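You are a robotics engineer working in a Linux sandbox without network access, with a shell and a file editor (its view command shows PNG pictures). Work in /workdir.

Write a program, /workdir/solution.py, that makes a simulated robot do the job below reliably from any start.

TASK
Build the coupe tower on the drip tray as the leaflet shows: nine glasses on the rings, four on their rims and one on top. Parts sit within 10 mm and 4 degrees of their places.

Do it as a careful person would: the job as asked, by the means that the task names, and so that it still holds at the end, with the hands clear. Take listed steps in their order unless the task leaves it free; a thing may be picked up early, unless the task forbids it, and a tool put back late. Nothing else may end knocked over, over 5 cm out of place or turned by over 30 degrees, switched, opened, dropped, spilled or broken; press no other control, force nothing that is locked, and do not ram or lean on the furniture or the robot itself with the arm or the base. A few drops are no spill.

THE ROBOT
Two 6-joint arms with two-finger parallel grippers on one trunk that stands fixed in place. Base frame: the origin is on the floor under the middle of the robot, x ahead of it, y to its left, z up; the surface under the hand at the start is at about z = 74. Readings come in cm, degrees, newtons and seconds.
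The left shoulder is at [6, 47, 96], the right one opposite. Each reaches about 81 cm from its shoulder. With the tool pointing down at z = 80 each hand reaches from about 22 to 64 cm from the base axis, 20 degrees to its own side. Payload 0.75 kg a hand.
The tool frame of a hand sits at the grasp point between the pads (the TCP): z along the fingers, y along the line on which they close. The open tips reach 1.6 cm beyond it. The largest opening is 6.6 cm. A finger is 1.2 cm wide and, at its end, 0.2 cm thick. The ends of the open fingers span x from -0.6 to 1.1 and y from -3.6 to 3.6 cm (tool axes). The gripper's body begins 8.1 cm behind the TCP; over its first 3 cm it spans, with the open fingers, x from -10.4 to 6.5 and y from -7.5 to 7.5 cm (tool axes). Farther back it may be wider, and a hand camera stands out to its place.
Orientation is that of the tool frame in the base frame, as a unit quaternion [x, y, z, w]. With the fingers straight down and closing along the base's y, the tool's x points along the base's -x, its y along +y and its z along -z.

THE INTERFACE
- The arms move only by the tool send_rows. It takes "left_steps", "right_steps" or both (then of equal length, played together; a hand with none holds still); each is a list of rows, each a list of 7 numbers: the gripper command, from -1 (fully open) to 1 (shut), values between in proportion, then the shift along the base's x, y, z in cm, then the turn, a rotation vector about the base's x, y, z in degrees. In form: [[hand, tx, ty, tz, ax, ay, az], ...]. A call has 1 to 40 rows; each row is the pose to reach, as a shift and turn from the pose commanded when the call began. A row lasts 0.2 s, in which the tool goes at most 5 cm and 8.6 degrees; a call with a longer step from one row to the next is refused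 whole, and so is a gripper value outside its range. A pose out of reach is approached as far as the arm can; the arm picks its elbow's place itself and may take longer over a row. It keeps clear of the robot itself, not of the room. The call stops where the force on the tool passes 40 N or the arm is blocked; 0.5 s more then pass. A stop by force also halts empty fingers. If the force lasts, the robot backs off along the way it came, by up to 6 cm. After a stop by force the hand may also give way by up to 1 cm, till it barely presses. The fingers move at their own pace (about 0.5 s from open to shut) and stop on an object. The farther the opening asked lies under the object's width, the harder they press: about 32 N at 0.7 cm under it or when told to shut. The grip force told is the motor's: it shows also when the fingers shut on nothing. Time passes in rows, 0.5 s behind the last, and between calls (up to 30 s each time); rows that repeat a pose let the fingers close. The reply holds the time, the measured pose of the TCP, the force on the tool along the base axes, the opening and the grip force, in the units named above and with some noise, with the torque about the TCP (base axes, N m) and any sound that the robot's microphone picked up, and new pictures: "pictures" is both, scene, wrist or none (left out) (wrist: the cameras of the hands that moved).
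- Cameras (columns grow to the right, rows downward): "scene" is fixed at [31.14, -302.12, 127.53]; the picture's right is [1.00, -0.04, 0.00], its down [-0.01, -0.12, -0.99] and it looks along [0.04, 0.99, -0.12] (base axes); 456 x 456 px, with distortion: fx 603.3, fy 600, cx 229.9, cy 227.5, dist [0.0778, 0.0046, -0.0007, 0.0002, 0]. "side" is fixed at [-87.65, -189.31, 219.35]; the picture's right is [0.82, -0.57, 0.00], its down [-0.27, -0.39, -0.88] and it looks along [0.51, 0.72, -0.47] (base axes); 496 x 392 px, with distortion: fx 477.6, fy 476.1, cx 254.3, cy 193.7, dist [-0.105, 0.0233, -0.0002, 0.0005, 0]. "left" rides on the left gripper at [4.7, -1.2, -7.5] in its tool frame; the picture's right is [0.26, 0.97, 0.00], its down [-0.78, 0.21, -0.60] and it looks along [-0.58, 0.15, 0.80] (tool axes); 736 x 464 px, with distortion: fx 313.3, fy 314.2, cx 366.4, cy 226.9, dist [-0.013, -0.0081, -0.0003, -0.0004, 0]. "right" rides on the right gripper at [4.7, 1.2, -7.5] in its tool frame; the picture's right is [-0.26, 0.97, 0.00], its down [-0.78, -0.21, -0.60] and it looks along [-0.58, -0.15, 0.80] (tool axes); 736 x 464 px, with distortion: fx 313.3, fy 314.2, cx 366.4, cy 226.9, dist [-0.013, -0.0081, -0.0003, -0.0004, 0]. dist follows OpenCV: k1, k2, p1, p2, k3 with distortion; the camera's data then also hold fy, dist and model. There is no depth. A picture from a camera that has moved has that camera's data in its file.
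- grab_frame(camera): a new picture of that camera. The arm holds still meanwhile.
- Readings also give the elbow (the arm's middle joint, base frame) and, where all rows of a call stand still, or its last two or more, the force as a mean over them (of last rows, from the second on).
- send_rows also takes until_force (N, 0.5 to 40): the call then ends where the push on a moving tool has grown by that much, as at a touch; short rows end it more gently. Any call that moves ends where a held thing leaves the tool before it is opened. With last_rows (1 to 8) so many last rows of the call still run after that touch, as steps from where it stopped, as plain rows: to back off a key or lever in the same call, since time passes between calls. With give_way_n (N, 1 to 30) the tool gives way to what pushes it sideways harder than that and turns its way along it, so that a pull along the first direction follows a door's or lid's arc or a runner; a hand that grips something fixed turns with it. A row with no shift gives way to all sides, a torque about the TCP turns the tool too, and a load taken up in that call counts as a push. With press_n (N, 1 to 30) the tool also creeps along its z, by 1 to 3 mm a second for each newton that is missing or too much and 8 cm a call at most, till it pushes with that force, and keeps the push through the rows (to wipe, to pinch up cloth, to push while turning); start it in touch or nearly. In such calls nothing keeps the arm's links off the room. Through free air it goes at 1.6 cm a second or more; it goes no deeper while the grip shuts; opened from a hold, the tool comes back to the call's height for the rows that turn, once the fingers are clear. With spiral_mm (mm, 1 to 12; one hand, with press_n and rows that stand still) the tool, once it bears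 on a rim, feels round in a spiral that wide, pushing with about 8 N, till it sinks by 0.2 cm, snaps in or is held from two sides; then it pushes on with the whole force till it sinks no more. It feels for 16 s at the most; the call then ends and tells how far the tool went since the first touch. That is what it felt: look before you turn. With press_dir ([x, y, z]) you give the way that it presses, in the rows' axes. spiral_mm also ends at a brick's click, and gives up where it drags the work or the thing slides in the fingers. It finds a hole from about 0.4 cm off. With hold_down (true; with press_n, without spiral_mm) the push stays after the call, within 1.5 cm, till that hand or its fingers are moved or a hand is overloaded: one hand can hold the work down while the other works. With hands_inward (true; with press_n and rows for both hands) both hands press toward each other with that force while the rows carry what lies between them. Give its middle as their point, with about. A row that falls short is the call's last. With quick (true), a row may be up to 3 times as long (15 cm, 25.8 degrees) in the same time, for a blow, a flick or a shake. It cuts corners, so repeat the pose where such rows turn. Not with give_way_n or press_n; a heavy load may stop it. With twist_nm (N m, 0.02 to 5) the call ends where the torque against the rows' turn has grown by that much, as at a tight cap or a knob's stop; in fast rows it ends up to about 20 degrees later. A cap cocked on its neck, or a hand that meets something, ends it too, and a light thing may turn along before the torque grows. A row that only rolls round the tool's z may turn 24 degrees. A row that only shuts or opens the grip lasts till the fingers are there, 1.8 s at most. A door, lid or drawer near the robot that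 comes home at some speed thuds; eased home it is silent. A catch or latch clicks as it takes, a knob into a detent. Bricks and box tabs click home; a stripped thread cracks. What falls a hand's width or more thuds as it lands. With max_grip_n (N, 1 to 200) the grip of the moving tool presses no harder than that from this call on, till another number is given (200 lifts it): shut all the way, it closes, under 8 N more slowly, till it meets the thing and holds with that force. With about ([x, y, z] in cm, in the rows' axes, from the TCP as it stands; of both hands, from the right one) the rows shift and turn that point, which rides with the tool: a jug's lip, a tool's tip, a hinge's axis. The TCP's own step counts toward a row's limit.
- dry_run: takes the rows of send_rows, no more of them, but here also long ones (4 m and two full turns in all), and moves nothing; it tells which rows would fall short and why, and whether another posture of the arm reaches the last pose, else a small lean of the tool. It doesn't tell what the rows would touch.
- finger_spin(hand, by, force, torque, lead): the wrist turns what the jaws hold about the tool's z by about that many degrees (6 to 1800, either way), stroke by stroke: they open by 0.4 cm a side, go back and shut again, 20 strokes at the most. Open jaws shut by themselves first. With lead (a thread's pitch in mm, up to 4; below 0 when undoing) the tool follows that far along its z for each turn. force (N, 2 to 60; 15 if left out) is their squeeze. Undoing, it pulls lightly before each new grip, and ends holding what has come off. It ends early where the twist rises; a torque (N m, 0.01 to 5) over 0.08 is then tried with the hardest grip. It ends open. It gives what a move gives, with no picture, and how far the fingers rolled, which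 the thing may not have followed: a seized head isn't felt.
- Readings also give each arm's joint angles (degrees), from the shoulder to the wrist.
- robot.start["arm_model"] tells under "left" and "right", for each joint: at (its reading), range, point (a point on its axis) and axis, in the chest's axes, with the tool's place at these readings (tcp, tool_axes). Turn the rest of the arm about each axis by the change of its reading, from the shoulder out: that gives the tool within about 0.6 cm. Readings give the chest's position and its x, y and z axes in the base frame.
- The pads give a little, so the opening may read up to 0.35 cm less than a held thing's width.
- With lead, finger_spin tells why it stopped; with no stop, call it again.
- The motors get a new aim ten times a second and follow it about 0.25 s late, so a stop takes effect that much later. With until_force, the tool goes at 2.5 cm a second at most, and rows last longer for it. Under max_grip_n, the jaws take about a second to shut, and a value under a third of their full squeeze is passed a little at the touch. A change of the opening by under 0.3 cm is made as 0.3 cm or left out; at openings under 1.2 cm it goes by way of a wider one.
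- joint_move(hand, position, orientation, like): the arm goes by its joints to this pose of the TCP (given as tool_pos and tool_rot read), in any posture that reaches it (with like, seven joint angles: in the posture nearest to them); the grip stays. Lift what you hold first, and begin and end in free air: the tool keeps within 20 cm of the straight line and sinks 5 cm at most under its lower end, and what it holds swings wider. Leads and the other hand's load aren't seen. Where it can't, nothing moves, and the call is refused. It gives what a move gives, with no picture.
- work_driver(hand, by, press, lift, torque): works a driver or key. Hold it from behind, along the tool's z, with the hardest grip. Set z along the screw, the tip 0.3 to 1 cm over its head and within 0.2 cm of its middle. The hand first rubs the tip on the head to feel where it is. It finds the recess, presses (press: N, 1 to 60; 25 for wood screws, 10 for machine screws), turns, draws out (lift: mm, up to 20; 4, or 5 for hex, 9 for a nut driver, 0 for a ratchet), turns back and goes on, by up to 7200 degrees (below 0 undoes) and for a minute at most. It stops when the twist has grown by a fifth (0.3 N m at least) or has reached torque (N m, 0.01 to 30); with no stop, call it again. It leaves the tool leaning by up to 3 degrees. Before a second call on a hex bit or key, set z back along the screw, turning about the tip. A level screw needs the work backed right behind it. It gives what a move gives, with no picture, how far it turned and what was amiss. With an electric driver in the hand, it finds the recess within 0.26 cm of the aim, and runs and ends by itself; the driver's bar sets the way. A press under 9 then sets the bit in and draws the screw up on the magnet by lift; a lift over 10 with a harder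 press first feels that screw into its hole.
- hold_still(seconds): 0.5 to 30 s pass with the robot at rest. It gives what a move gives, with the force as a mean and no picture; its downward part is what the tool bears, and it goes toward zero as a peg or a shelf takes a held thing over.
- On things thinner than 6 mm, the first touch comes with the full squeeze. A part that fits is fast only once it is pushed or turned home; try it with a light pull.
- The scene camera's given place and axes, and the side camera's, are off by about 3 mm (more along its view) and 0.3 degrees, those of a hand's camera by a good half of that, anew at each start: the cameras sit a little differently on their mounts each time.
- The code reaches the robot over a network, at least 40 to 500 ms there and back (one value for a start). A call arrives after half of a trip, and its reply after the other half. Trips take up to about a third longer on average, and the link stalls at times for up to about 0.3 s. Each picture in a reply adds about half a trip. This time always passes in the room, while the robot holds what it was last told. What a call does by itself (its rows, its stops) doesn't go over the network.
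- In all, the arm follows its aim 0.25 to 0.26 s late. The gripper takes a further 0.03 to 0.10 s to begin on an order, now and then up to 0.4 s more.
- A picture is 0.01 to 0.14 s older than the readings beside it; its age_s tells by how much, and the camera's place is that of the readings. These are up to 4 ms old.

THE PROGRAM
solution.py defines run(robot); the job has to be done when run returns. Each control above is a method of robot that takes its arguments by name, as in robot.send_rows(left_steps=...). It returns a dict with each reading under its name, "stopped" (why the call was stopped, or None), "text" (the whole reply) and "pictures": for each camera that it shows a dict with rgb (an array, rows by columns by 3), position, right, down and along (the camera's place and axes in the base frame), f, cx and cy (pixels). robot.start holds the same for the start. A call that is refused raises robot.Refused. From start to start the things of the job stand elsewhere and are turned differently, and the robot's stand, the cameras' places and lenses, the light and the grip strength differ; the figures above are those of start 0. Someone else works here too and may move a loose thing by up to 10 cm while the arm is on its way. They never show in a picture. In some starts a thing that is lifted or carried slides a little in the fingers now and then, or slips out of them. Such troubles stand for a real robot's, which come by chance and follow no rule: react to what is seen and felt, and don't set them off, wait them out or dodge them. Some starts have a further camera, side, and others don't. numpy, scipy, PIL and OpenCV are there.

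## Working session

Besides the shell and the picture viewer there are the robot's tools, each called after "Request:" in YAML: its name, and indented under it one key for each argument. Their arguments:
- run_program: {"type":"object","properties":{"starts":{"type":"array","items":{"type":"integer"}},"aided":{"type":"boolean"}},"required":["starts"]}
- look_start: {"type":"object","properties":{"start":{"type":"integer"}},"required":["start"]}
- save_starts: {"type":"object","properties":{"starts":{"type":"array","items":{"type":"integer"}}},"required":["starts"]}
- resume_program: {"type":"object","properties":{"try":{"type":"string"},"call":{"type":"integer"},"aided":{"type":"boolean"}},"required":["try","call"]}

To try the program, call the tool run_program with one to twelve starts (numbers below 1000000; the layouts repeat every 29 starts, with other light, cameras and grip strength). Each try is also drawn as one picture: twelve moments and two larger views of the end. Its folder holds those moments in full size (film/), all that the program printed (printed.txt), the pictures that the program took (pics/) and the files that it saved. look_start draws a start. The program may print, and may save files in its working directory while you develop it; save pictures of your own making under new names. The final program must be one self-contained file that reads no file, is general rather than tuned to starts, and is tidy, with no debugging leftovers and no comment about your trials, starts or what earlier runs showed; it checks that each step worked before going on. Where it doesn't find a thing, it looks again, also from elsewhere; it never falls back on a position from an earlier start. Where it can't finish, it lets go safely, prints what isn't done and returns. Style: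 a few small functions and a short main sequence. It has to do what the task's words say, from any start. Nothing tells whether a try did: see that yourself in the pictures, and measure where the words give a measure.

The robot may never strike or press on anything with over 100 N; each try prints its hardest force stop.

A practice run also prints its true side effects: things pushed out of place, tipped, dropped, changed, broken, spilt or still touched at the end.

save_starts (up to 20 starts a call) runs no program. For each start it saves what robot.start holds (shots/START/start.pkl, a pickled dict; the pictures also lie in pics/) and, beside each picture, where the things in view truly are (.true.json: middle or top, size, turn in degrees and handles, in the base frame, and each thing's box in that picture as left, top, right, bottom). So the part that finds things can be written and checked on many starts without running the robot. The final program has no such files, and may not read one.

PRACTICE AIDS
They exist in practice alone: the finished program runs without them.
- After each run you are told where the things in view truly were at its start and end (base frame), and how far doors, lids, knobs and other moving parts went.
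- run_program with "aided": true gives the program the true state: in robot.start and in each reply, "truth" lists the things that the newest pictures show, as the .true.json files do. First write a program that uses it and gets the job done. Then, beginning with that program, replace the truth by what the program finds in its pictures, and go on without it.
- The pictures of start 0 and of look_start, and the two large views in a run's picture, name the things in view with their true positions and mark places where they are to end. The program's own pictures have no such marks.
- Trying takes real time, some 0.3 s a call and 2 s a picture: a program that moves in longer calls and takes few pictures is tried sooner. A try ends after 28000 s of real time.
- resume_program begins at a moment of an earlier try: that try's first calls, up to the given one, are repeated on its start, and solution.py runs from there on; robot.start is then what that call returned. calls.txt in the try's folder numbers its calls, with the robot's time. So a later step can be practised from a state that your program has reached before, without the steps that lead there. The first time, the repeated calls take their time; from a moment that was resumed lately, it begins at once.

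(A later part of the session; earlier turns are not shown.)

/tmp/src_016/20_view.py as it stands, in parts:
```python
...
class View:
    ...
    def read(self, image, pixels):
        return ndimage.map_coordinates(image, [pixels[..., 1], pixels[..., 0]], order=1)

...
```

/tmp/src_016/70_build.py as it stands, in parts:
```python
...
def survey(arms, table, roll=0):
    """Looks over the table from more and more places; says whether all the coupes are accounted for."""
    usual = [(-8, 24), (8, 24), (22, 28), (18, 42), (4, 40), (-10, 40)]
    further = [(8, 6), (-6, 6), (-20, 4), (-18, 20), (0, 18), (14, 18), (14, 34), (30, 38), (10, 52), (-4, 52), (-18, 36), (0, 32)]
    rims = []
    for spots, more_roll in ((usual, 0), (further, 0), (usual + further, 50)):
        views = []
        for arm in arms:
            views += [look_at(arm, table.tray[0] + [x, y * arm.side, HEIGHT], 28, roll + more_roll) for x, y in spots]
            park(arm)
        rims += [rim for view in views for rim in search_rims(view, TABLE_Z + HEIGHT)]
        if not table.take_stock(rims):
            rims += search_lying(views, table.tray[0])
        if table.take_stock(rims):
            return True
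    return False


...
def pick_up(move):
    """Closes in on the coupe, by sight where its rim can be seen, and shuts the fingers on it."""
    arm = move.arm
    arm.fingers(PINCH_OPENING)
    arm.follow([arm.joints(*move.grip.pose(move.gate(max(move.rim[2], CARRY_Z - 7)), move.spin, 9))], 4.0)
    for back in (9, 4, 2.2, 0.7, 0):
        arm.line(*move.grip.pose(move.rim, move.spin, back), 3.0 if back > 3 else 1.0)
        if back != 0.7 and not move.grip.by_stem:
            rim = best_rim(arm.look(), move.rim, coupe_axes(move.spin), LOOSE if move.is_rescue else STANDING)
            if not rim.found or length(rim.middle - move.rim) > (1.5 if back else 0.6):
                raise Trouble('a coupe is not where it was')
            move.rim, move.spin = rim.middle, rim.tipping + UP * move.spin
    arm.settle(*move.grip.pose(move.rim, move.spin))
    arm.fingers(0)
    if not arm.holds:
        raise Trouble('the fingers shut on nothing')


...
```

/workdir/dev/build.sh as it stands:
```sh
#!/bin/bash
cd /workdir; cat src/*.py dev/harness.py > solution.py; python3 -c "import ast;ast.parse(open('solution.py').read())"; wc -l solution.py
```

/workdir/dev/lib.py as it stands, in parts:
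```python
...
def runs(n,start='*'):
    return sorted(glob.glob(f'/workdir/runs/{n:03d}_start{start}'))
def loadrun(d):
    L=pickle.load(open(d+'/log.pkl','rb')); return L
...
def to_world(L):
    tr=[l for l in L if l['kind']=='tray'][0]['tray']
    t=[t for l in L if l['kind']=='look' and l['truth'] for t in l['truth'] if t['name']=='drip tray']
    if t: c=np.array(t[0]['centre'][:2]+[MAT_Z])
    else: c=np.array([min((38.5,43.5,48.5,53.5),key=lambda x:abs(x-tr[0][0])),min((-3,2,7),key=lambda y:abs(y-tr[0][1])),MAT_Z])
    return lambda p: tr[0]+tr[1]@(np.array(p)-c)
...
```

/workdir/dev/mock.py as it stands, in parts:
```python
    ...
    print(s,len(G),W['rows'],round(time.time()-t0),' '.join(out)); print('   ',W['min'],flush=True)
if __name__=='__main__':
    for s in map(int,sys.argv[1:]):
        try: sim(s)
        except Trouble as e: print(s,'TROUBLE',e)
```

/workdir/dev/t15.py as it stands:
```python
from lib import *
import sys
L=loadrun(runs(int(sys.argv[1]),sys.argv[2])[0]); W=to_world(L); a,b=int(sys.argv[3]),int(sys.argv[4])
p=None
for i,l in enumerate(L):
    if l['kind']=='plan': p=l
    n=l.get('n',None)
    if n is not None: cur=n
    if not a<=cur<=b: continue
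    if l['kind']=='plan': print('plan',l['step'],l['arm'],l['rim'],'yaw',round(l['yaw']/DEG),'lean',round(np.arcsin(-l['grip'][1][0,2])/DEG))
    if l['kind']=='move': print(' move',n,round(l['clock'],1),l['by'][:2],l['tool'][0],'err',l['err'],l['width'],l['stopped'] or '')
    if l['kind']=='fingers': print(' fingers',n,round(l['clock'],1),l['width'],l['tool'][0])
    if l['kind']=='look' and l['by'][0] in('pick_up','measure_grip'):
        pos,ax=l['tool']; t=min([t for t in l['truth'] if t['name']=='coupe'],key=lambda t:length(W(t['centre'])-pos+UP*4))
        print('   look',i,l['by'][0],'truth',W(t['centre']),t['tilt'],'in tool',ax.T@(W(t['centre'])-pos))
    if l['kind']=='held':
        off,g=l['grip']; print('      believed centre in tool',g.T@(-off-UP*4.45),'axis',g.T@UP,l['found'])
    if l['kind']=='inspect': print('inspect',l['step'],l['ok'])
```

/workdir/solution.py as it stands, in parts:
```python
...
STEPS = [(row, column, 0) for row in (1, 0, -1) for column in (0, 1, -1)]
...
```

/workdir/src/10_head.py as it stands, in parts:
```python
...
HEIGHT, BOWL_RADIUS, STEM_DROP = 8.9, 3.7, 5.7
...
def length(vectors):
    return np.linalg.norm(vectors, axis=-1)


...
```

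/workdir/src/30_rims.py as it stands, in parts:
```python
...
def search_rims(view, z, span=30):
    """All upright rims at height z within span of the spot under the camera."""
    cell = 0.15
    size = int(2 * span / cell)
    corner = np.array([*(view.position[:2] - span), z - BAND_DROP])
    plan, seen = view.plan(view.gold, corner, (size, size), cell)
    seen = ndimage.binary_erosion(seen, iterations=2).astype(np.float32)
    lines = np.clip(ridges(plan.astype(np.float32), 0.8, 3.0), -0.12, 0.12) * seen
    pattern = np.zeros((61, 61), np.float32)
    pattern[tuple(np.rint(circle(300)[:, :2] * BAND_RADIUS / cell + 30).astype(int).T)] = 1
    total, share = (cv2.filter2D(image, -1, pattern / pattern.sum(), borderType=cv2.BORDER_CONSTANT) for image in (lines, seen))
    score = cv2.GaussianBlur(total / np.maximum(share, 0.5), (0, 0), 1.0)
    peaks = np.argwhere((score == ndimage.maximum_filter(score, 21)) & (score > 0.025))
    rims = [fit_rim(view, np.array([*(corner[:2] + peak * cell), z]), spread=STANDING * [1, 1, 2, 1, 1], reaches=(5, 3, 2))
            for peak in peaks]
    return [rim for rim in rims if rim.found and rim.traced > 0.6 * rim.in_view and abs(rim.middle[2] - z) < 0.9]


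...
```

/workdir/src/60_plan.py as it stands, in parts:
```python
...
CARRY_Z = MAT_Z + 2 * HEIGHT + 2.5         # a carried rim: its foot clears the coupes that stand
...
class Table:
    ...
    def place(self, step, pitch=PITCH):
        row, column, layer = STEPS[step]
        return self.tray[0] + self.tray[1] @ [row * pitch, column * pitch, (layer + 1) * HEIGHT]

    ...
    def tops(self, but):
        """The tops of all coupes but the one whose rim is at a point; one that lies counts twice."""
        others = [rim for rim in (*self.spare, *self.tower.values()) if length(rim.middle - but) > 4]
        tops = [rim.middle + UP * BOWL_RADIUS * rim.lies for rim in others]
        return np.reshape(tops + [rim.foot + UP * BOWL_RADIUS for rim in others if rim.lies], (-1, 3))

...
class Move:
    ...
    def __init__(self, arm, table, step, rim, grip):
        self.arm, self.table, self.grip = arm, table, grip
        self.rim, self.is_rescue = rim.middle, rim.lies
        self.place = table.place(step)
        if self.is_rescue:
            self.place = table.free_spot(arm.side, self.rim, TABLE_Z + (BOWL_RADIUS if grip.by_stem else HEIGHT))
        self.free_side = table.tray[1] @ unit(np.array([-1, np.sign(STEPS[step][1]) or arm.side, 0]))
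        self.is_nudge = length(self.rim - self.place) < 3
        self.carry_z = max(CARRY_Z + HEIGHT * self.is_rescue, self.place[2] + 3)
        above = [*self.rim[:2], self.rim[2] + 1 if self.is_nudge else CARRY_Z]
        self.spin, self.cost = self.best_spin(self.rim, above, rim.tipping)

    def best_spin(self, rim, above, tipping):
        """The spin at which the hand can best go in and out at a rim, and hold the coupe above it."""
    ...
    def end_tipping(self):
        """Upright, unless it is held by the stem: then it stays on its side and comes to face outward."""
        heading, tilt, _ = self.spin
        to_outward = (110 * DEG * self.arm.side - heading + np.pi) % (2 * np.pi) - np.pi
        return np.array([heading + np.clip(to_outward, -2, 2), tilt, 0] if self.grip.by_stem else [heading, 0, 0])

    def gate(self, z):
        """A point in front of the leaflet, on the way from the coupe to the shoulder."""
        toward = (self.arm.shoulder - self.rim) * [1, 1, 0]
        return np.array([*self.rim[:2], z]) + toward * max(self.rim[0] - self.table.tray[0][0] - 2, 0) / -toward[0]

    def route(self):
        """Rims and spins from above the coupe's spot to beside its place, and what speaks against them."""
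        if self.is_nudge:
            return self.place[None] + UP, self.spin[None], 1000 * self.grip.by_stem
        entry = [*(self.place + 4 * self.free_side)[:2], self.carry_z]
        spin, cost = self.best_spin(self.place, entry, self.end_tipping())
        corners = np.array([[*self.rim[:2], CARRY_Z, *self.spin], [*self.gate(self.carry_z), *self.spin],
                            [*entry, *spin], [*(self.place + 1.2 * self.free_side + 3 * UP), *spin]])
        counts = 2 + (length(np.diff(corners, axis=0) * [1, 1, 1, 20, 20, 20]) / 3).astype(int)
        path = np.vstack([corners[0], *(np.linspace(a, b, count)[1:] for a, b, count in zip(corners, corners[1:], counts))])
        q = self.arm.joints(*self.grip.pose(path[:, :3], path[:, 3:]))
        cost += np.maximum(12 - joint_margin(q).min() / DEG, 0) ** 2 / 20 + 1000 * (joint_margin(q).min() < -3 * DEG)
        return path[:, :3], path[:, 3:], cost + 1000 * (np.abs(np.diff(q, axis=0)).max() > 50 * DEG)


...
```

```bash
cd /workdir/dev; python3 t15.py 17 14 496 566 | cut -c1-170; python3 - <<'E'
from lib import *
L=loadrun(runs(17,14)[0]); W=to_world(L)
for i,l in enumerate(L):
    if l['kind']=='inspect' and i>500: print(i,l['step'],{k:v['middle'].round(1).tolist() for k,v in l['tower'].items() if k>8})
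    if l['kind']=='look' and l['by'][1]=='inspect' and i>500: print('   ',i,[(W(t['centre']).round(1).tolist(),t['tilt']) for t in l['truth'] if t['name']=='coupe' and (t['centre'][2]>80 or t['tilt']>3)])
E
```

```text
 fingers 496 624.0 2.34 [ 38.36  39.02 109.03]
 move 497 627.4 ['pick_up', 'bring'] [36.06 38.68 96.65] err [0.23 0.04 0.12] 2.34 
 move 498 630.5 ['line', 'pick_up'] [54.69 33.   91.28] err [ 0.12  0.   -0.26] 2.34 
   look 593 pick_up truth [59.96 30.83 78.4 ] 0 in tool [ 1.19  2.4  13.78]
 move 500 632.2 ['line', 'pick_up'] [55.71 32.03 86.94] err [0.05 0.1  0.06] 2.34 
   look 595 pick_up truth [59.96 30.83 78.4 ] 0 in tool [1.16 2.15 9.24]
 move 502 633.7 ['line', 'pick_up'] [56.02 31.53 85.22] err [-0.01 -0.01  0.08] 2.34 
   look 597 pick_up truth [59.96 30.83 78.4 ] 0 in tool [1.27 2.22 7.42]
 move 504 635.3 ['line', 'pick_up'] [56.33 31.13 83.62] err [-0.03 -0.09 -0.11] 2.34 
 move 505 636.3 ['line', 'pick_up'] [56.5  31.05 83.07] err [-0.01 -0.02  0.01] 2.34 
   look 600 pick_up truth [59.96 30.83 78.4 ] 0 in tool [1.21 2.25 5.15]
 fingers 507 638.1 0.23 [56.67 31.03 83.09]
 move 508 639.3 ['line', 'carry'] [56.48 31.01 84.16] err [-0.2  -0.02 -0.93] 0.23 
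   look 603 measure_grip truth [59.76 30.74 79.5 ] 2 in tool [1.14 2.14 5.12]
      believed centre in tool [1.15 2.25 5.17] axis [-0.19  0.23 -0.95] True
 move 510 641.7 ['line', 'carry'] [56.44 31.02 94.98] err [-0.04  0.04  0.07] 0.23 
   look 606 measure_grip truth [59.96 30.83 90.4 ] 1 in tool [1.24 2.23 5.15]
      believed centre in tool [1.17 2.23 5.19] axis [-0.19  0.24 -0.95] True
 move 512 646.9 ['carry', 'bring'] [32.05  5.8  95.06] err [ 0.22  0.51 -0.37] 0.23 
   look 609 measure_grip truth [34.66  7.89 90.4 ] 2 in tool [1.27 2.18 5.14]
      believed centre in tool [1.16 2.21 5.21] axis [-0.19  0.23 -0.95] True
 move 514 648.6 ['line', 'lower'] [32.24  4.52 93.69] err [-0.14 -0.22  0.03] 0.23 
   look 612 measure_grip truth [35.01  6.58 89.1 ] 1 in tool [1.2  2.23 5.16]
      believed centre in tool [1.16 2.21 5.21] axis [-0.19  0.23 -0.95] True
 move 516 650.2 ['line', 'lower'] [32.53  4.32 93.02] err [-0.05 -0.21  0.15] 0.23 
   look 615 measure_grip truth [35.3   6.37 88.4 ] 1 in tool [1.19 2.21 5.12]
      believed centre in tool [1.16 2.21 5.21] axis [-0.19  0.23 -0.95] True
 move 518 651.6 ['line', 'lower'] [32.71  4.47 92.45] err [0.03 0.03 0.07] 0.23 
   look 618 measure_grip truth [35.51  6.46 87.9 ] 1 in tool [1.12 2.25 5.05]
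      believed centre in tool [1.16 2.23 5.18] axis [-0.19  0.23 -0.96] True
 fingers 520 653.4 2.34 [32.71  4.51 92.29]
 move 521 654.6 ['line', 'let_go'] [32.43  4.54 93.71] err [0.02 0.01 0.47] 2.34 
 move 522 655.9 ['line', 'let_go'] [31.82  4.68 95.02] err [-0.01  0.09 -0.13] 2.34 
 move 523 657.5 ['line', 'let_go'] [ 29.99   4.79 100.92] err [-0.06  0.04  0.04] 2.34 
 move 524 659.5 ['look_at', 'inspect'] [ 33.6    8.07 106.47] err [ 0.08  0.01 -0.08] 2.34 
 move 526 662.6 ['park', 'inspect'] [ 38.42  38.95 108.89] err [-0.3  -0.09  0.09] 2.34 
inspect 11 None
plan 12 left [44.69 40.58 82.89] yaw -9 lean 0
 fingers 527 664.0 2.34 [ 38.39  38.99 108.9 ]
 move 528 665.8 ['pick_up', 'bring'] [40.65 35.5  96.47] err [ 0.2 -0.1 -0.2] 2.34 
 move 529 667.3 ['line', 'pick_up'] [44.17 35.05 91.88] err [0.2  0.03 0.06] 2.34 
   look 632 pick_up truth [44.69 40.67 78.4 ] 0 in tool [ 0.44  2.08 14.46]
 move 531 669.0 ['line', 'pick_up'] [44.43 36.04 87.1 ] err [ 0.24 -0.16  0.15] 2.34 
   look 634 pick_up truth [44.69 40.67 78.4 ] 0 in tool [0.59 2.36 9.54]
 move 533 670.6 ['line', 'pick_up'] [44.33 36.61 85.4 ] err [ 0.08 -0.    0.18] 2.34 
   look 636 pick_up truth [44.69 40.67 78.4 ] 0 in tool [0.38 2.26 7.69]
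 move 535 672.1 ['line', 'pick_up'] [44.4  36.99 83.64] err [ 0.08  0.02 -0.1 ] 2.34 
 move 536 673.2 ['line', 'pick_up'] [44.42 37.12 83.11] err [ 0.07 -0.02  0.05] 2.34 
   look 639 pick_up truth [44.69 40.67 78.4 ] 0 in tool [0.38 2.27 5.42]
 fingers 538 675.0 0.23 [44.42 37.2  83.06]
 move 539 676.2 ['line', 'carry'] [44.3  37.26 84.71] err [-0.11  0.06 -0.35] 0.23 
   look 642 measure_grip truth [44.39 40.78 80.2 ] 0 in tool [0.49 2.27 5.25]
      believed centre in tool [0.43 2.22 5.31] axis [ 0.02  0.23 -0.97] True
 move 541 678.6 ['line', 'carry'] [44.37 37.23 94.74] err [-0.29  0.1  -0.22] 0.23 
   look 645 measure_grip truth [44.49 40.77 90.1 ] 1 in tool [0.41 2.33 5.31]
      believed centre in tool [0.43 2.22 5.31] axis [ 0.01  0.23 -0.97] True
 move 543 684.4 ['carry', 'bring'] [30.92 -1.97 94.92] err [ 0.12  0.07 -0.54] 0.23 
   look 648 measure_grip truth [34.41 -2.11 90.3 ] 1 in tool [0.46 2.24 5.29]
      believed centre in tool [0.44 2.23 5.29] axis [ 0.02  0.23 -0.97] True
 move 545 685.9 ['line', 'lower'] [31.41 -1.53 93.67] err [ 0.05 -0.01  0.04] 0.23 
   look 651 measure_grip truth [34.92 -1.82 89.1 ] 0 in tool [0.37 2.31 5.24]
      believed centre in tool [0.44 2.23 5.3 ] axis [ 0.02  0.23 -0.97] True
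 move 547 687.5 ['line', 'lower'] [31.5  -1.36 92.97] err [-0.06 -0.04  0.13] 0.23 
   look 654 measure_grip truth [35.03 -1.63 88.3 ] 0 in tool [0.49 2.24 5.32]
      believed centre in tool [0.43 2.22 5.31] axis [ 0.02  0.23 -0.97] True
 move 549 688.9 ['line', 'lower'] [31.74 -1.17 92.55] err [0.07 0.06 0.2 ] 0.23 
   look 657 measure_grip truth [35.23 -1.43 87.9 ] 0 in tool [0.41 2.19 5.32]
      believed centre in tool [0.43 2.22 5.32] axis [ 0.02  0.23 -0.97] True
 fingers 551 690.7 2.34 [31.84 -1.1  92.52]
 move 552 691.9 ['line', 'let_go'] [31.63 -1.2  93.69] err [ 0.02 -0.13  0.2 ] 2.34 
 move 553 693.2 ['line', 'let_go'] [31.1  -0.85 95.52] err [-0.04  0.17  0.08] 2.34 
 move 554 694.6 ['line', 'let_go'] [ 29.56  -0.87 101.31] err [-0.19 -0.01  0.04] 2.34 
 move 555 696.9 ['look_at', 'inspect'] [ 31.74   3.32 107.31] err [ 0.15  0.27 -0.18] 2.34 
 move 557 698.5 ['look_at', 'inspect'] [ 33.32   8.09 106.58] err [-0.21  0.03  0.03] 2.34 
 move 559 701.3 ['look_at', 'inspect'] [ 35.32   8.68 107.24] err [-0.04 -0.23  0.69] 2.34 
 move 561 705.5 ['look_at', 'inspect'] [ 33.14   6.34 106.64] err [0.14 0.23 0.09] 2.34 
 move 563 708.8 ['park', 'inspect'] [ 38.58  38.96 108.59] err [-0.14 -0.09 -0.21] 2.34 
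inspect 12 None
 move 564 710.7 ['look_at', 'survey'] [ 27.54  28.32 103.66] err [0.35 0.04 0.01] 2.34 
 move 566 712.6 ['look_at', 'survey'] [ 42.81  27.27 103.97] err [-0.07 -0.09  0.32] 2.34 
    504 [([47.7, -23.3, 77.3], 85)]
    506 [([47.7, -23.3, 77.3], 85)]
508 8 {}
    545 [([43.3, 6.2, 87.8], 0), ([47.7, -23.3, 77.3], 85)]
547 9 {9: [43.2, 6.2, 92.2]}
    584 [([43.3, 6.2, 87.8], 0), ([47.7, -23.3, 77.3], 85), ([43.1, -1.9, 87.8], 0)]
    586 [([43.3, 6.2, 87.8], 0), ([47.7, -23.3, 77.3], 85), ([43.1, -1.9, 87.8], 0)]
588 10 {10: [43.2, -1.9, 92.0], 9: [43.3, 6.2, 92.2]}
    625 [([35.4, 6.5, 87.8], 0), ([43.3, 6.2, 87.8], 0), ([47.7, -23.3, 77.3], 85), ([43.1, -1.9, 87.8], 0)]
627 11 {11: [35.4, 6.6, 92.2], 9: [43.3, 6.2, 92.2], 10: [43.2, -1.9, 92.0]}
    664 [([31.6, -22.2, 77.3], 85), ([43.3, 6.2, 87.8], 0), ([35.2, -1.3, 87.8], 0), ([47.7, -23.3, 77.3], 85), ([43.1, -1.9, 87.8], 0)]
    666 [([31.6, -22.2, 77.3], 85), ([43.3, 6.2, 87.8], 0), ([35.2, -1.3, 87.8], 0), ([47.7, -23.3, 77.3], 85), ([43.1, -1.9, 87.8], 0)]
    668 [([31.6, -22.2, 77.3], 85), ([43.3, 6.2, 87.8], 0), ([35.2, -1.3, 87.8], 0), ([47.7, -23.3, 77.3], 85), ([43.1, -1.9, 87.8], 0)]
    670 [([31.6, -22.2, 77.3], 85), ([43.3, 6.2, 87.8], 0), ([35.2, -1.3, 87.8], 0), ([47.7, -23.3, 77.3], 85), ([43.1, -1.9, 87.8], 0)]
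672 12 {12: [35.2, -1.4, 92.2], 9: [43.3, 6.2, 92.2], 10: [43.2, -1.9, 92.0]}
    1294 [([48.2, -34.7, 77.3], 85), ([43.3, 6.2, 87.8], 0), ([35.2, -1.3, 87.8], 0), ([21.5, -23.5, 77.2], 85), ([43.1, -1.9, 87.8], 0)]
    1296 [([48.2, -34.7, 77.3], 85), ([43.3, 6.2, 87.8], 0), ([35.2, -1.3, 87.8], 0), ([21.5, -23.5, 77.2], 85), ([43.1, -1.9, 87.8], 0)]
    1298 [([48.2, -34.7, 77.3], 85), ([43.3, 6.2, 87.8], 0), ([35.2, -1.3, 87.8], 0), ([21.5, -23.5, 77.2], 85), ([43.1, -1.9, 87.8], 0)]
1300 11 {9: [43.3, 6.2, 92.2], 10: [43.2, -1.9, 92.0], 12: [35.2, -1.4, 92.2]}
    1482 [([48.2, -34.7, 77.3], 85), ([43.3, 6.2, 87.8], 0), ([35.2, -1.3, 87.8], 0), ([33.1, -18.4, 77.3], 85), ([43.1, -1.9, 87.8], 0)]
    1484 [([48.2, -34.7, 77.3], 85), ([43.3, 6.2, 87.8], 0), ([35.2, -1.3, 87.8], 0), ([33.1, -18.4, 77.3], 85), ([43.1, -1.9, 87.8], 0)]
    1486 [([48.2, -34.7, 77.3], 85), ([43.3, 6.2, 87.8], 0), ([35.2, -1.3, 87.8], 0), ([33.1, -18.4, 77.3], 85), ([43.1, -1.9, 87.8], 0)]
1488 11 {9: [43.3, 6.2, 92.2], 10: [43.2, -1.9, 92.0], 12: [35.2, -1.4, 92.2]}
    1580 [([48.2, -34.7, 77.3], 85), ([43.3, 6.2, 87.8], 0), ([35.2, -1.3, 87.8], 0), ([43.1, -1.9, 87.8], 0)]
    1582 [([48.2, -34.7, 77.3], 85), ([43.3, 6.2, 87.8], 0), ([35.2, -1.3, 87.8], 0), ([43.1, -1.9, 87.8], 0)]
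    1584 [([48.2, -34.7, 77.3], 85), ([43.3, 6.2, 87.8], 0), ([35.2, -1.3, 87.8], 0), ([43.1, -1.9, 87.8], 0)]
1586 11 {9: [43.3, 6.2, 92.2], 10: [43.2, -1.9, 92.0], 12: [35.2, -1.4, 92.2]}
    1650 [([48.2, -34.7, 77.3], 85), ([43.6, 6.6, 87.8], 0), ([38.8, 12.7, 87.8], 2), ([35.7, 6.3, 87.8], 0), ([43.1, -1.9, 87.8], 0)]
    1652 [([48.2, -34.7, 77.3], 85), ([43.6, 6.6, 87.8], 0), ([38.8, 12.7, 87.8], 2), ([35.7, 6.3, 87.8], 0), ([43.1, -1.9, 87.8], 0)]
    1654 [([48.2, -34.7, 77.3], 85), ([43.6, 6.6, 87.8], 0), ([38.8, 12.7, 87.8], 2), ([35.7, 6.3, 87.8], 0), ([43.1, -1.9, 87.8], 0)]
    1656 [([48.2, -34.7, 77.3], 85), ([43.6, 6.6, 87.8], 0), ([38.8, 12.7, 87.8], 2), ([35.7, 6.3, 87.8], 0), ([43.1, -1.9, 87.8], 0)]
    1658 [([48.2, -34.7, 77.3], 85), ([43.6, 6.6, 87.8], 0), ([38.8, 12.7, 87.8], 2), ([35.7, 6.3, 87.8], 0), ([43.1, -1.9, 87.8], 0)]
1660 11 {11: [35.7, 6.2, 92.1], 10: [43.2, -1.9, 92.0], 9: [43.6, 6.6, 92.2]}
```

```bash
cd /workdir; cd dev; python3 t15.py 17 14 741 750 | cut -c1-170; echo; python3 t15.py 17 14 1118 1140 | cut -c1-170; echo; python3 t15.py 17 7 1003 1014 | cut -c1-170; python3 - <<'E'
from lib import *
for r in (15,16,17):
  for d in runs(r):
    L=loadrun(d); print(d[-12:],[round(float(min([x['traced'] for x in l['spare'] if isinstance(x,dict) and not x.get('lies')],default=9)),2) for l in L if l['kind']=='survey'][:12])
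E
```

```text
 fingers 741 940.7 2.29 [ 36.8  -38.63 108.71]
 move 742 944.0 ['pick_up', 'bring'] [ 28.15 -34.77  96.21] err [-0.03 -0.13  0.  ] 2.29 
 move 743 946.0 ['line', 'pick_up'] [ 28.32 -34.57  86.15] err [ 0.14  0.06 -0.01] 2.29 
   look 871 pick_up truth [ 33.19 -25.98  77.3 ] 85 in tool [-2.55 -2.9  12.72]
 move 745 947.8 ['line', 'pick_up'] [ 28.41 -31.34  82.25] err [ 0.02 -0.26 -0.05] 2.29 
   look 873 pick_up truth [ 33.19 -25.98  77.3 ] 85 in tool [-2.98 -2.46  7.81]
 move 747 949.3 ['line', 'pick_up'] [ 28.68 -30.02  81.04] err [0.11 0.01 0.14] 2.29 
   look 875 pick_up truth [ 33.19 -25.98  77.3 ] 85 in tool [-2.67 -2.59  6.06]
 move 749 950.9 ['line', 'pick_up'] [ 28.8  -29.11  79.79] err [0.02 0.03 0.02] 2.29 
 move 750 951.9 ['line', 'pick_up'] [ 28.87 -28.68  79.18] err [-0.02  0.03 -0.05] 2.29 

 fingers 1118 1429.5 2.29 [ 35.93 -38.22 108.93]
 move 1119 1432.8 ['pick_up', 'bring'] [ 29.69 -27.58  96.39] err [ 0.19 -0.01 -0.  ] 2.29 
 move 1120 1434.8 ['line', 'pick_up'] [ 29.45 -27.58  86.08] err [-0.05 -0.01 -0.26] 2.29 
   look 1275 pick_up truth [ 33.75 -18.49  77.3 ] 85 in tool [-2.87 -2.42 12.81]
 move 1122 1436.6 ['line', 'pick_up'] [ 29.78 -23.92  82.76] err [-0.21  0.03  0.02] 2.29 
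   look 1277 pick_up truth [ 33.75 -18.49  77.3 ] 85 in tool [-2.81 -2.71  7.73]
 move 1124 1438.1 ['line', 'pick_up'] [ 30.07 -22.8   81.53] err [ 0.09 -0.01  0.08] 2.29 
   look 1279 pick_up truth [ 33.75 -18.49  77.3 ] 85 in tool [-2.63 -2.53  6.07]
 move 1126 1439.7 ['line', 'pick_up'] [ 30.04 -21.84  80.35] err [ 0.07 -0.03 -0.04] 2.29 
 move 1127 1440.8 ['line', 'pick_up'] [ 30.01 -21.28  79.94] err [0.05 0.05 0.06] 2.29 
   look 1282 pick_up truth [ 33.75 -18.29  77.2 ] 86 in tool [-2.73 -2.59  4.04]
 fingers 1129 1442.5 0.42 [ 30.06 -21.23  79.91]
 move 1130 1444.1 ['line', 'carry'] [ 30.01 -21.26  81.66] err [-0.05 -0.03 -0.25] 0.42 
   look 1285 measure_grip truth [ 33.86 -18.    79.1 ] 83 in tool [-3.08 -2.46  4.05]
      believed centre in tool [-3.06 -2.62  4.26] axis [ 0.67 -0.15 -0.73] True
 move 1133 1447.6 ['line', 'carry'] [ 29.61 -21.57  91.53] err [-0.01  0.18 -5.36] 0.0 
 fingers 1134 1449.0 2.29 [ 29.55 -21.58  91.5 ]
 move 1135 1450.2 ['line', 'let_go'] [ 29.41 -22.05  92.43] err [-0.12  0.23  0.21] 2.29 
 move 1136 1451.9 ['line', 'let_go'] [ 29.57 -23.61  93.78] err [0.07 0.07 0.12] 2.29 
 move 1137 1453.3 ['line', 'let_go'] [ 29.35 -27.82  97.89] err [-0.06  0.03 -0.08] 2.29 
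 move 1138 1456.4 ['park', 'fill'] [ 36.03 -38.33 109.05] err [-0.21  0.06 -0.  ] 2.29 
 move 1139 1459.6 ['look_at', 'inspect'] [ 30.86  -0.01 107.68] err [-0.04 -0.15 -0.59] 2.29 

 move 1003 1346.2 ['park', 'survey'] [ 35.85 -37.05 108.73] err [ 0.16  0.09 -0.35] 2.26 
plan 13 left [42.46 38.46 77.7 ] yaw -27 lean 51
 fingers 1004 1351.6 2.34 [ 38.38  40.16 108.57]
 move 1005 1353.9 ['pick_up', 'bring'] [36.27 40.91 96.94] err [ 0.03 -0.11  0.14] 2.34 
 move 1006 1356.0 ['line', 'pick_up'] [38.22 40.6  86.83] err [0.08 0.02 0.08] 2.34 
   look 1147 pick_up truth [45.47 35.46 77.3 ] 85 in tool [-2.58  2.83 12.41]
 move 1008 1358.0 ['line', 'pick_up'] [39.38 37.97 82.54] err [-0.12  0.05 -0.11] 2.34 
   look 1149 pick_up truth [45.47 35.46 77.3 ] 85 in tool [-3.01  2.86  7.26]
 move 1010 1359.7 ['line', 'pick_up'] [39.95 37.1  81.23] err [-0.06  0.01  0.02] 2.34 
   look 1151 pick_up truth [45.47 35.46 77.3 ] 85 in tool [-2.93  2.83  5.57]
 move 1012 1361.5 ['line', 'pick_up'] [40.51 36.37 80.01] err [ 0.08 -0.04 -0.01] 2.34 
 move 1013 1362.6 ['line', 'pick_up'] [40.85 36.02 79.47] err [ 0.21 -0.05  0.02] 2.34 
   look 1154 pick_up truth [45.55 34.85 77.2 ] 86 in tool [-2.93  2.32  3.77]
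/015_start10 [9.0, 9.0]
/015_start19 [9.0]
/015_start20 [9.0]
/015_start28 [9.0, 9.0]
/015_start38 [9.0]
s/015_start9 [9.0, 9.0]
/016_start14 [0.85, 0.66, 9.0, 1.0, 9.0, 9.0]
/016_start26 [0.88, 0.92, 9.0, 1.0, 0.95, 9.0, 9.0]
s/016_start3 [0.84, 0.59, 9.0, 0.99, 0.86, 9.0, 9.0, 1.0, 0.99, 9.0, 0.83]
/017_start14 [0.84, 0.53, 9.0, 0.99, 9.0, 9.0, 9.0, 0.99, 0.93, 9.0, 0.89, 9.0]
/017_start26 [0.86, 0.83, 0.83, 0.93, 9.0, 1.0, 9.0, 9.0, 1.0, 0.99]
s/017_start3 [0.82, 0.67, 0.26, 0.26, 0.26, 0.24, 0.25, 0.24, 0.23, 9.0, 0.24, 9.0]
s/017_start7 [0.72, 0.75, 9.0, 0.62, 0.93, 9.0, 9.0, 0.66, 0.95, 0.99, 9.0, 9.0]
```

```bash
cd /workdir; python3 - <<'E'
def sub(f,a,b):
    s=open(f).read(); assert s.count(a)==1,(f,a,s.count(a)); open(f,'w').write(s.replace(a,b))
sub('src/30_rims.py','rim.found and rim.traced > 0.6 * rim.in_view and','rim.traced > max(0.42, 0.6 * rim.in_view) and')
sub('src/60_plan.py','''        self.carry_z = max(CARRY_Z + HEIGHT * self.is_rescue, self.place[2] + 3)
''','')
sub('src/60_plan.py','''        entry = [*(self.place + 4 * self.free_side)[:2], self.carry_z]
        spin, cost = self.best_spin(self.place, entry, self.end_tipping())
        corners = np.array([[*self.rim[:2], CARRY_Z, *self.spin], [*self.gate(self.carry_z), *self.spin],
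''','''        gate, entry, tops = self.gate(0), self.place + 4 * self.free_side, self.table.tops(but=self.rim)
        passed = length((np.linspace(gate, entry, 30)[:, None] - tops)[..., :2]).min(0) < 2 * BOWL_RADIUS + 2
        gate[2] = entry[2] = max(CARRY_Z + HEIGHT * self.is_rescue, self.place[2] + 3, *(tops[passed, 2] + HEIGHT + 2.5))
        spin, cost = self.best_spin(self.place, entry, self.end_tipping())
        corners = np.array([[*self.rim[:2], CARRY_Z, *self.spin], [*gate, *self.spin],
''')
sub('src/70_build.py','> (1.5 if back else 0.6):','> (1.5 if back or move.is_rescue else 0.6):')
sub('src/70_build.py','''    for spots, more_roll in ((usual, 0), (further, 0), (usual + further, 50)):''','''    for spots, height, more_roll in ((usual, 28, 0), (further, 32, 0), (usual + further, 32, 50)):''')
sub('src/70_build.py','HEIGHT], 28, roll + more_roll)','HEIGHT], height, roll + more_roll)')
sub('dev/mock.py','''if __name__=='__main__':
''','''if __name__=='__main__':
    import os
    if os.environ.get('CROSS'):
        _rank=rank; SIDES=np.random.default_rng(int(os.environ['CROSS'])+int(sys.argv[1])).choice([1,-1],14)
        def rank(arm,table,step,rim): return _rank(arm,table,step,rim)+200*(arm.side!=SIDES[step])
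''')
E
cd dev; time (seq 0 28 | CROSS=100 xargs -P 2 -n 1 python3 mock.py > /tmp/mock_x.txt 2>&1); python3 - <<'E'
import re
T=open('/tmp/mock_x.txt').read().splitlines()
for a,b in zip(T,T[1:]+['']):
    if a.startswith(' '): continue
    if not b.startswith(' '): print(a); continue
    d=eval(b); lim=dict(tip=1.2,body=2.5,leaf=2.5,trunk=2,joint=4,gleaf=2,glass=1.8)
    print(a.split()[0],[w for w in a.split()[4:] if sum(map(float,w.split(':')[1].split('+')))>16],{k:v for k,v in d.items() if v[0]<lim[k]})
E
```

```text
1 ['r-44:3+20'] {'body': (1.6, 'lower', 1), 'joint': (3.5, 'carry', 1)}
2 [] {}
0 ['r-51:4+17', 'l-44:15+3'] {'joint': (2.8, 'carry', 0)}
3 [] {'body': (2.3, 'lower', 2)}
4 ['r-44:3+20'] {'body': (1.6, 'lower', 1), 'joint': (3.5, 'carry', 1)}
5 [] {}
7 [] {}
6 ['r-51:12+14', 'l-51:18+4'] {'body': (2.2, 'pick_up', 0), 'joint': (2.9, 'lower', 0)}
8 ['r-44:4+20'] {'body': (1.6, 'lower', 1), 'joint': (3.5, 'carry', 1)}
9 [] {'body': (2.3, 'lower', 2)}
10 [] {}
11 [] {'body': (2.4, 'pick_up', 4)}
12 [] {}
13 [] {}
14 [] {}
16 [] {}
15 [] {'body': (2.3, 'lower', 2)}
18 [] {}
17 [] {}
20 [] {'body': (2.3, 'lower', 2)}
19 [] {}
21 [] {}
23 ['r-44:3+20'] {'body': (1.6, 'lower', 1), 'joint': (3.5, 'carry', 1)}
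22 ['r-51:5+15', 'r-51:4+36'] {'body': (1.4, 'lower', 4), 'joint': (0.3, 'let_go', 5), 'gleaf': (0.0, 'carry', 3)}
24 [] {}
26 [] {'body': (2.4, 'pick_up', 4)}
25 ['r-51:5+59', 'l-51:17+4'] {'tip': (0.9, 'lower', 1), 'body': (0.6, 'lower', 1), 'joint': (-0.0, 'let_go', 2), 'glass': (1.5, 'carry', 2)}
27 [] {}
28 ['r-44:6+20'] {'body': (1.6, 'lower', 1), 'joint': (3.5, 'carry', 1)}
real	1m34.961s
user	2m49.818s
sys	0m14.539s
```

```bash
cd /workdir; cat > dev/e9.py <<'E'

_rank = rank
def rank(arm, table, step, rim):
    return _rank(arm, table, step, rim) + 200 * (9 <= step <= 12 and arm.side == np.sign(STEPS[step][1]) and not rim.lies)
E
dev/build.sh; cat dev/e8.py dev/e9.py >> solution.py
```

```text
1092 solution.py
```

Request:
run_program:
  starts: [3,14,19]
  aided: true

```text
start 3: the program ran to its end; ended at 1640 s after 1101 calls; force stops 0; side effects: none; picture: runs/018_start3/film.png
truly, at the start (base frame, cm): coupe middle [24.6, 19.8, 78.4], turned 74.0 degrees; coupe middle [35.8, 20.5, 78.4], turned 69.0 degrees; coupe middle [47.8, 17.0, 78.4], turned 89.0 degrees; coupe middle [46.0, 38.8, 78.4], turned 3.0 degrees; coupe middle [48.1, 26.9, 78.4], turned 80.0 degrees; coupe middle [60.4, 31.6, 78.4], turned 78.0 degrees; coupe middle [32.3, 34.0, 78.4], turned 117.0 degrees; coupe middle [25.2, -21.8, 78.4], turned 72.0 degrees; coupe middle [35.3, -22.5, 78.4], turned 92.0 degrees; coupe middle [46.1, -26.1, 78.4], turned -70.0 degrees; coupe middle [30.7, -31.7, 78.4], turned 90.0 degrees; coupe middle [40.9, -41.8, 78.4], turned 6.0 degrees; coupe middle [65.3, -34.5, 78.4], turned 116.0 degrees; coupe middle [29.7, -45.1, 78.4], turned 45.0 degrees; drip tray middle [38.5, -3.0, 74.8], turned -90.0 degrees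; tower leaflet middle [65.8, -2.6, 87.3], turned -97.0 degrees
truly, at the end (base frame, cm): coupe middle [38.4, -2.9, 78.9], turned -13.0 degrees; coupe middle [38.5, 4.9, 78.9], turned 49.0 degrees; coupe middle [46.3, 5.0, 78.9], turned 62.0 degrees; coupe middle [35.0, -7.4, 87.8], turned -91.0 degrees; coupe middle [30.6, 5.0, 78.9], turned 72.0 degrees; coupe middle [30.8, -3.2, 78.9], turned 123.0 degrees; coupe middle [42.5, -7.0, 87.8], turned 39.0 degrees; coupe middle [46.5, -2.9, 78.9], turned 135.0 degrees; coupe middle [46.5, -10.9, 78.9], turned 103.0 degrees; coupe middle [38.8, -10.9, 78.9], turned -48.0 degrees; coupe middle [30.4, -10.7, 78.9], turned 117.0 degrees; coupe middle [34.4, 1.4, 87.8], turned 104.0 degrees; coupe middle [42.5, 1.0, 87.8], turned 60.0 degrees; coupe middle [38.5, -3.0, 96.7], turned -69.0 degrees; absinthe glass middle [36.2, -57.5, 79.0], turned 90.0 degrees; absinthe glass middle [26.7, -57.5, 79.0], turned 90.0 degrees
survey 12 views 14 spare
slid 259 [0.31 0.25 0.38]
   dropped [([42.9, -34.0, 77.3], 85)]
survey 12 views 1 spare ('lying', [37.6, -33.6, 77.7], 0.47)
rights right [ 37.6 -33.6  77.7] [164.  85. -12.] lean 44 cost 3 call 549
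   moved True width 0.46 [([39.2, -31.9, 78.4], 0)]
survey 12 views 1 spare
   dropped [([47.8, -32.3, 78.4], 0)]
survey 12 views 1 spare
   dropped [([33.3, -31.2, 77.3], 85)]
survey 12 views 1 spare ('lying', [32.5, -36.0, 77.7], 0.54)
rights right [ 32.5 -36.   77.7] [-88.  85.  79.] lean 44 cost 3 call 704
   moved True width 0.49 [([38.5, -32.1, 78.4], 0)]
survey 12 views 1 spare
   dropped [([38.1, -31.1, 77.3], 85)]
survey 12 views 1 spare ('lying', [36.7, -36.0, 77.7], 0.55)
rights right [ 36.7 -36.   77.7] [-92.  85.  76.] lean 44 cost 3 call 810
   moved True width 0.46 [([38.5, -32.1, 78.4], 0)]
survey 12 views 1 spare
   dropped [([33.3, -35.7, 78.4], 0)]
survey 12 views 1 spare
   dropped [([48.2, -30.4, 77.3], 85)]
survey 12 views 1 spare ('lying', [46.3, -27.3, 77.7], 0.54)
shifts right [ 46.3 -27.3  77.7] [100.  85.  86.] lean -90 cost 3 call 965
   moved True width 0.68 [([42.7, -29.2, 77.3], 85)]
survey 12 views 1 spare ('lying', [37.9, -32.4, 77.7], 0.46)
rights right [ 37.9 -32.4  77.7] [-148.   85.  -10.] lean 44 cost 4 call 1012
   moved True width 0.48 [([38.5, -32.0, 78.4], 0)]
survey 12 views 1 spare
SCORE 14 worst 0.65 tilt 0 tray [38.5, -3.0, 74.8]

start 14: the program ran to its end; ended at 1776 s after 1375 calls; force stops 0; side effects: none; picture: runs/018_start14/film.png
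truly, at the start (base frame, cm): coupe middle [23.1, 20.6, 78.4], turned 85.0 degrees; coupe middle [39.3, 20.3, 78.4], turned 90.0 degrees; coupe middle [58.3, 31.1, 78.4], turned 164.0 degrees; coupe middle [30.4, 32.5, 78.4], turned 73.0 degrees; coupe middle [42.6, 29.6, 78.4], turned 89.0 degrees; coupe middle [48.9, 19.8, 78.4], turned 180.0 degrees; coupe middle [42.7, 40.4, 78.4], turned -57.0 degrees; coupe middle [23.7, -17.3, 78.4], turned 94.0 degrees; coupe middle [35.4, -16.7, 78.4], turned 84.0 degrees; coupe middle [51.6, -35.6, 78.4], turned -13.0 degrees; coupe middle [31.5, -26.8, 78.4], turned 89.0 degrees; coupe middle [41.3, -26.7, 78.4], turned 90.0 degrees; coupe middle [50.0, -16.3, 78.4], turned 1.0 degrees; coupe middle [38.6, -39.9, 78.4], turned 126.0 degrees; drip tray middle [38.5, 2.0, 74.8], turned -90.0 degrees; tower leaflet middle [66.9, 2.0, 87.3], turned -90.0 degrees
truly, at the end (base frame, cm): coupe middle [46.5, 9.8, 78.9], turned 25.0 degrees; coupe middle [46.5, 1.9, 78.9], turned 35.0 degrees; coupe middle [42.3, -2.1, 87.8], turned 178.0 degrees; coupe middle [30.6, 9.9, 78.9], turned 44.0 degrees; coupe middle [38.7, 9.8, 78.9], turned 76.0 degrees; coupe middle [34.6, -2.1, 87.8], turned 158.0 degrees; coupe middle [34.6, 5.7, 87.8], turned -105.0 degrees; coupe middle [38.5, 1.9, 78.9], turned -179.0 degrees; coupe middle [46.5, -5.9, 78.9], turned 108.0 degrees; coupe middle [30.6, -5.9, 78.9], turned -24.0 degrees; coupe middle [30.5, 2.0, 78.9], turned 117.0 degrees; coupe middle [38.5, -5.9, 78.9], turned 117.0 degrees; coupe middle [38.8, 2.0, 96.7], turned -107.0 degrees; coupe middle [42.6, 5.9, 87.8], turned -69.0 degrees; absinthe glass middle [36.2, -52.5, 79.0], turned 90.0 degrees; absinthe glass middle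 [26.7, -52.5, 79.0], turned 90.0 degrees
survey 12 views 14 spare
Trying again: the left arm stopped: stopped in row 7 (left hand): the held thing left the tool; the commanded pose is now the measured one.
survey 72 views 13 spare
Trying again: the right arm stopped: stopped in row 7 (right hand): the held thing left the tool; the commanded pose is now the measured one.
survey 72 views 10 spare
survey 12 views 2 spare ('lying', [48.8, -27.9, 77.7], 0.52) ('lying', [58.1, 25.8, 77.7], 0.44)
rights left [58.1 25.8 77.7] [  44.   85. -148.] lean 51 cost 3 call 856
slid 877 [-0.45 -0.46  0.36]
survey 12 views 2 spare ('lying', [48.8, -27.9, 77.7], 0.54)
shifts right [ 48.8 -27.9  77.7] [-52.  85. -52.] lean -90 cost 0 call 953
   moved True width 0.68 [([39.5, -22.5, 77.3], 85)]
survey 12 views 1 spare ('lying', [38.0, -26.1, 77.7], 0.43)
rights right [ 38.  -26.1  77.7] [-108.   85.   61.] lean 44 cost 2 call 999
slid 1017 [0.22 0.23 0.37]
   moved True width 0.52 [([38.3, -26.8, 78.4], 0)]
survey 12 views 1 spare
   dropped [([47.6, -32.6, 78.4], 0)]
survey 12 views 1 spare
   dropped [([50.0, -31.9, 78.4], 0)]
survey 12 views 1 spare
a coupe is not where it was
   dropped [([58.1, -37.8, 78.4], 0)]
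survey 12 views 1 spare
   dropped [([45.1, -34.0, 77.3], 85)]
survey 12 views 1 spare ('lying', [46.7, -37.8, 77.7], 0.51)
shifts right [ 46.7 -37.8  77.7] [-64.  85. -64.] lean -90 cost 0 call 1240
   moved True width 0.68 [([39.6, -22.5, 77.3], 85)]
survey 12 views 1 spare ('lying', [37.7, -26.1, 77.7], 0.5)
rights right [ 37.7 -26.1  77.7] [-112.   85.   54.] lean 44 cost 2 call 1286
   moved True width 0.6 [([37.8, -27.2, 78.4], 0)]
survey 12 views 1 spare
SCORE 14 worst 0.36 tilt 0 tray [38.5, 2.0, 74.8]

start 19: the program ran to its end; ended at 1953 s after 1431 calls; force stops 0; side effects: none; picture: runs/018_start19/film.png
truly, at the start (base frame, cm): coupe middle [36.4, 26.1, 78.4], turned 85.0 degrees; coupe middle [47.3, 26.0, 78.4], turned 87.0 degrees; coupe middle [56.5, 26.5, 78.4], turned 90.0 degrees; coupe middle [41.3, 36.7, 78.4], turned 91.0 degrees; coupe middle [51.2, 36.0, 78.4], turned 91.0 degrees; coupe middle [66.1, 36.8, 78.4], turned 96.0 degrees; coupe middle [46.5, 46.5, 78.4], turned 93.0 degrees; coupe middle [58.8, -36.5, 78.4], turned 179.0 degrees; coupe middle [41.0, -12.7, 78.4], turned 92.0 degrees; coupe middle [56.0, -11.8, 78.4], turned 79.0 degrees; coupe middle [36.9, -23.1, 78.4], turned 105.0 degrees; coupe middle [49.9, -23.2, 78.4], turned 68.0 degrees; coupe middle [63.4, -26.5, 78.4], turned 97.0 degrees; coupe middle [41.1, -37.0, 78.4], turned -136.0 degrees; absinthe glass middle [35.5, -57.0, 79.0], turned 90.0 degrees; absinthe glass middle [45.0, -57.0, 79.0], turned 90.0 degrees
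truly, at the end (base frame, cm): coupe middle [48.7, 14.8, 78.9], turned 60.0 degrees; coupe middle [56.5, 15.2, 78.9], turned 36.0 degrees; coupe middle [40.5, 14.9, 78.9], turned 66.0 degrees; coupe middle [44.1, 1.5, 87.8], turned -21.0 degrees; coupe middle [51.2, 3.5, 87.8], turned -7.0 degrees; coupe middle [56.4, 7.0, 78.9], turned 104.0 degrees; coupe middle [52.4, 10.7, 87.8], turned 23.0 degrees; coupe middle [64.0, -27.9, 78.4], turned 135.0 degrees; coupe middle [48.6, -0.9, 78.9], turned 157.0 degrees; coupe middle [56.2, -1.2, 78.9], turned 113.0 degrees; coupe middle [40.1, 6.5, 79.0], turned -158.0 degrees; coupe middle [40.6, -0.6, 78.9], turned 119.0 degrees; coupe middle [48.6, 7.1, 78.9], turned 146.0 degrees; coupe middle [44.5, 15.2, 82.6], turned 145.0 degrees; absinthe glass middle [36.7, -47.5, 79.0], turned 90.0 degrees; absinthe glass middle [46.2, -47.5, 79.0], turned 90.0 degrees
survey 12 views 14 spare
slid 362 [ 0.32 -0.01  0.08]
Trying again: a coupe is not where it was.
survey 12 views 5 spare
Trying again: a coupe is not where it was.
survey 12 views 5 spare
Trying again: a coupe is not where it was.
survey 12 views 5 spare
Trying again: a coupe is not where it was.
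survey 12 views 5 spare
   dropped [([42.6, 46.4, 78.4], 0), ([59.7, -35.7, 78.4], 0)]
survey 12 views 2 spare
   dropped [([59.1, 41.8, 78.4], 0), ([59.7, -35.7, 78.4], 0)]
survey 12 views 2 spare
   dropped [([48.2, 37.8, 77.3], 85), ([59.7, -35.7, 78.4], 0)]
survey 12 views 2 spare ('lying', [51.7, 34.9, 77.7], 0.48)
   dropped [([48.2, 37.8, 77.3], 85), ([43.2, -21.4, 77.3], 85)]
survey 12 views 2 spare ('lying', [45.1, -24.5, 77.7], 0.43) ('lying', [51.7, 34.9, 77.7], 0.39)
rights right [ 45.1 -24.5  77.7] [-52.  85. -33.] lean -44 cost 3 call 864
   moved True width 0.46 [([48.2, 37.8, 77.3], 85), ([38.6, -22.2, 78.4], 0)]
survey 12 views 2 spare ('lying', [51.7, 34.9, 77.7], 0.44)
   dropped [([48.2, 37.8, 77.3], 85), ([57.3, -21.3, 77.3], 85)]
survey 12 views 2 spare ('lying', [60.7, -19.1, 77.7], 0.49) ('lying', [51.7, 34.9, 77.7], 0.42)
shifts right [ 60.7 -19.1  77.7] [28. 85. 14.] lean -90 cost 1 call 970
   moved True width 0.64 [([48.2, 37.8, 77.3], 85), ([38.8, -17.6, 77.3], 85)]
survey 12 views 2 spare ('lying', [38.8, -21.5, 77.7], 0.61) ('lying', [51.7, 34.9, 77.7], 0.45)
rights right [ 38.8 -21.5  77.7] [-84.  85.  87.] lean 44 cost 3 call 1017
   moved True width 0.57 [([48.2, 37.8, 77.3], 85), ([38.2, -22.1, 78.4], 0)]
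survey 12 views 2 spare ('lying', [51.7, 34.9, 77.7], 0.42)
   dropped [([48.2, 37.8, 77.3], 85), ([64.0, -27.9, 78.4], 0)]
survey 12 views 2 spare ('lying', [51.7, 34.9, 77.7], 0.42)
shifts left [51.7 34.9 77.7] [-48.  85. -48.] lean -90 cost 0 call 1122
survey 12 views 2 spare ('lying', [37.6, 36.4, 77.7], 0.41)
rights left [37.6 36.4 77.7] [68. 85. 66.] lean -44 cost 3 call 1175
survey 12 views 2 spare
slid 1257 [ 0.23 -0.14  0.24]
survey 72 views 1 spare
Not done a coupe has gone from the tower
SCORE 14 worst 9.94 tilt 1 tray [48.5, 7.0, 74.8]
```

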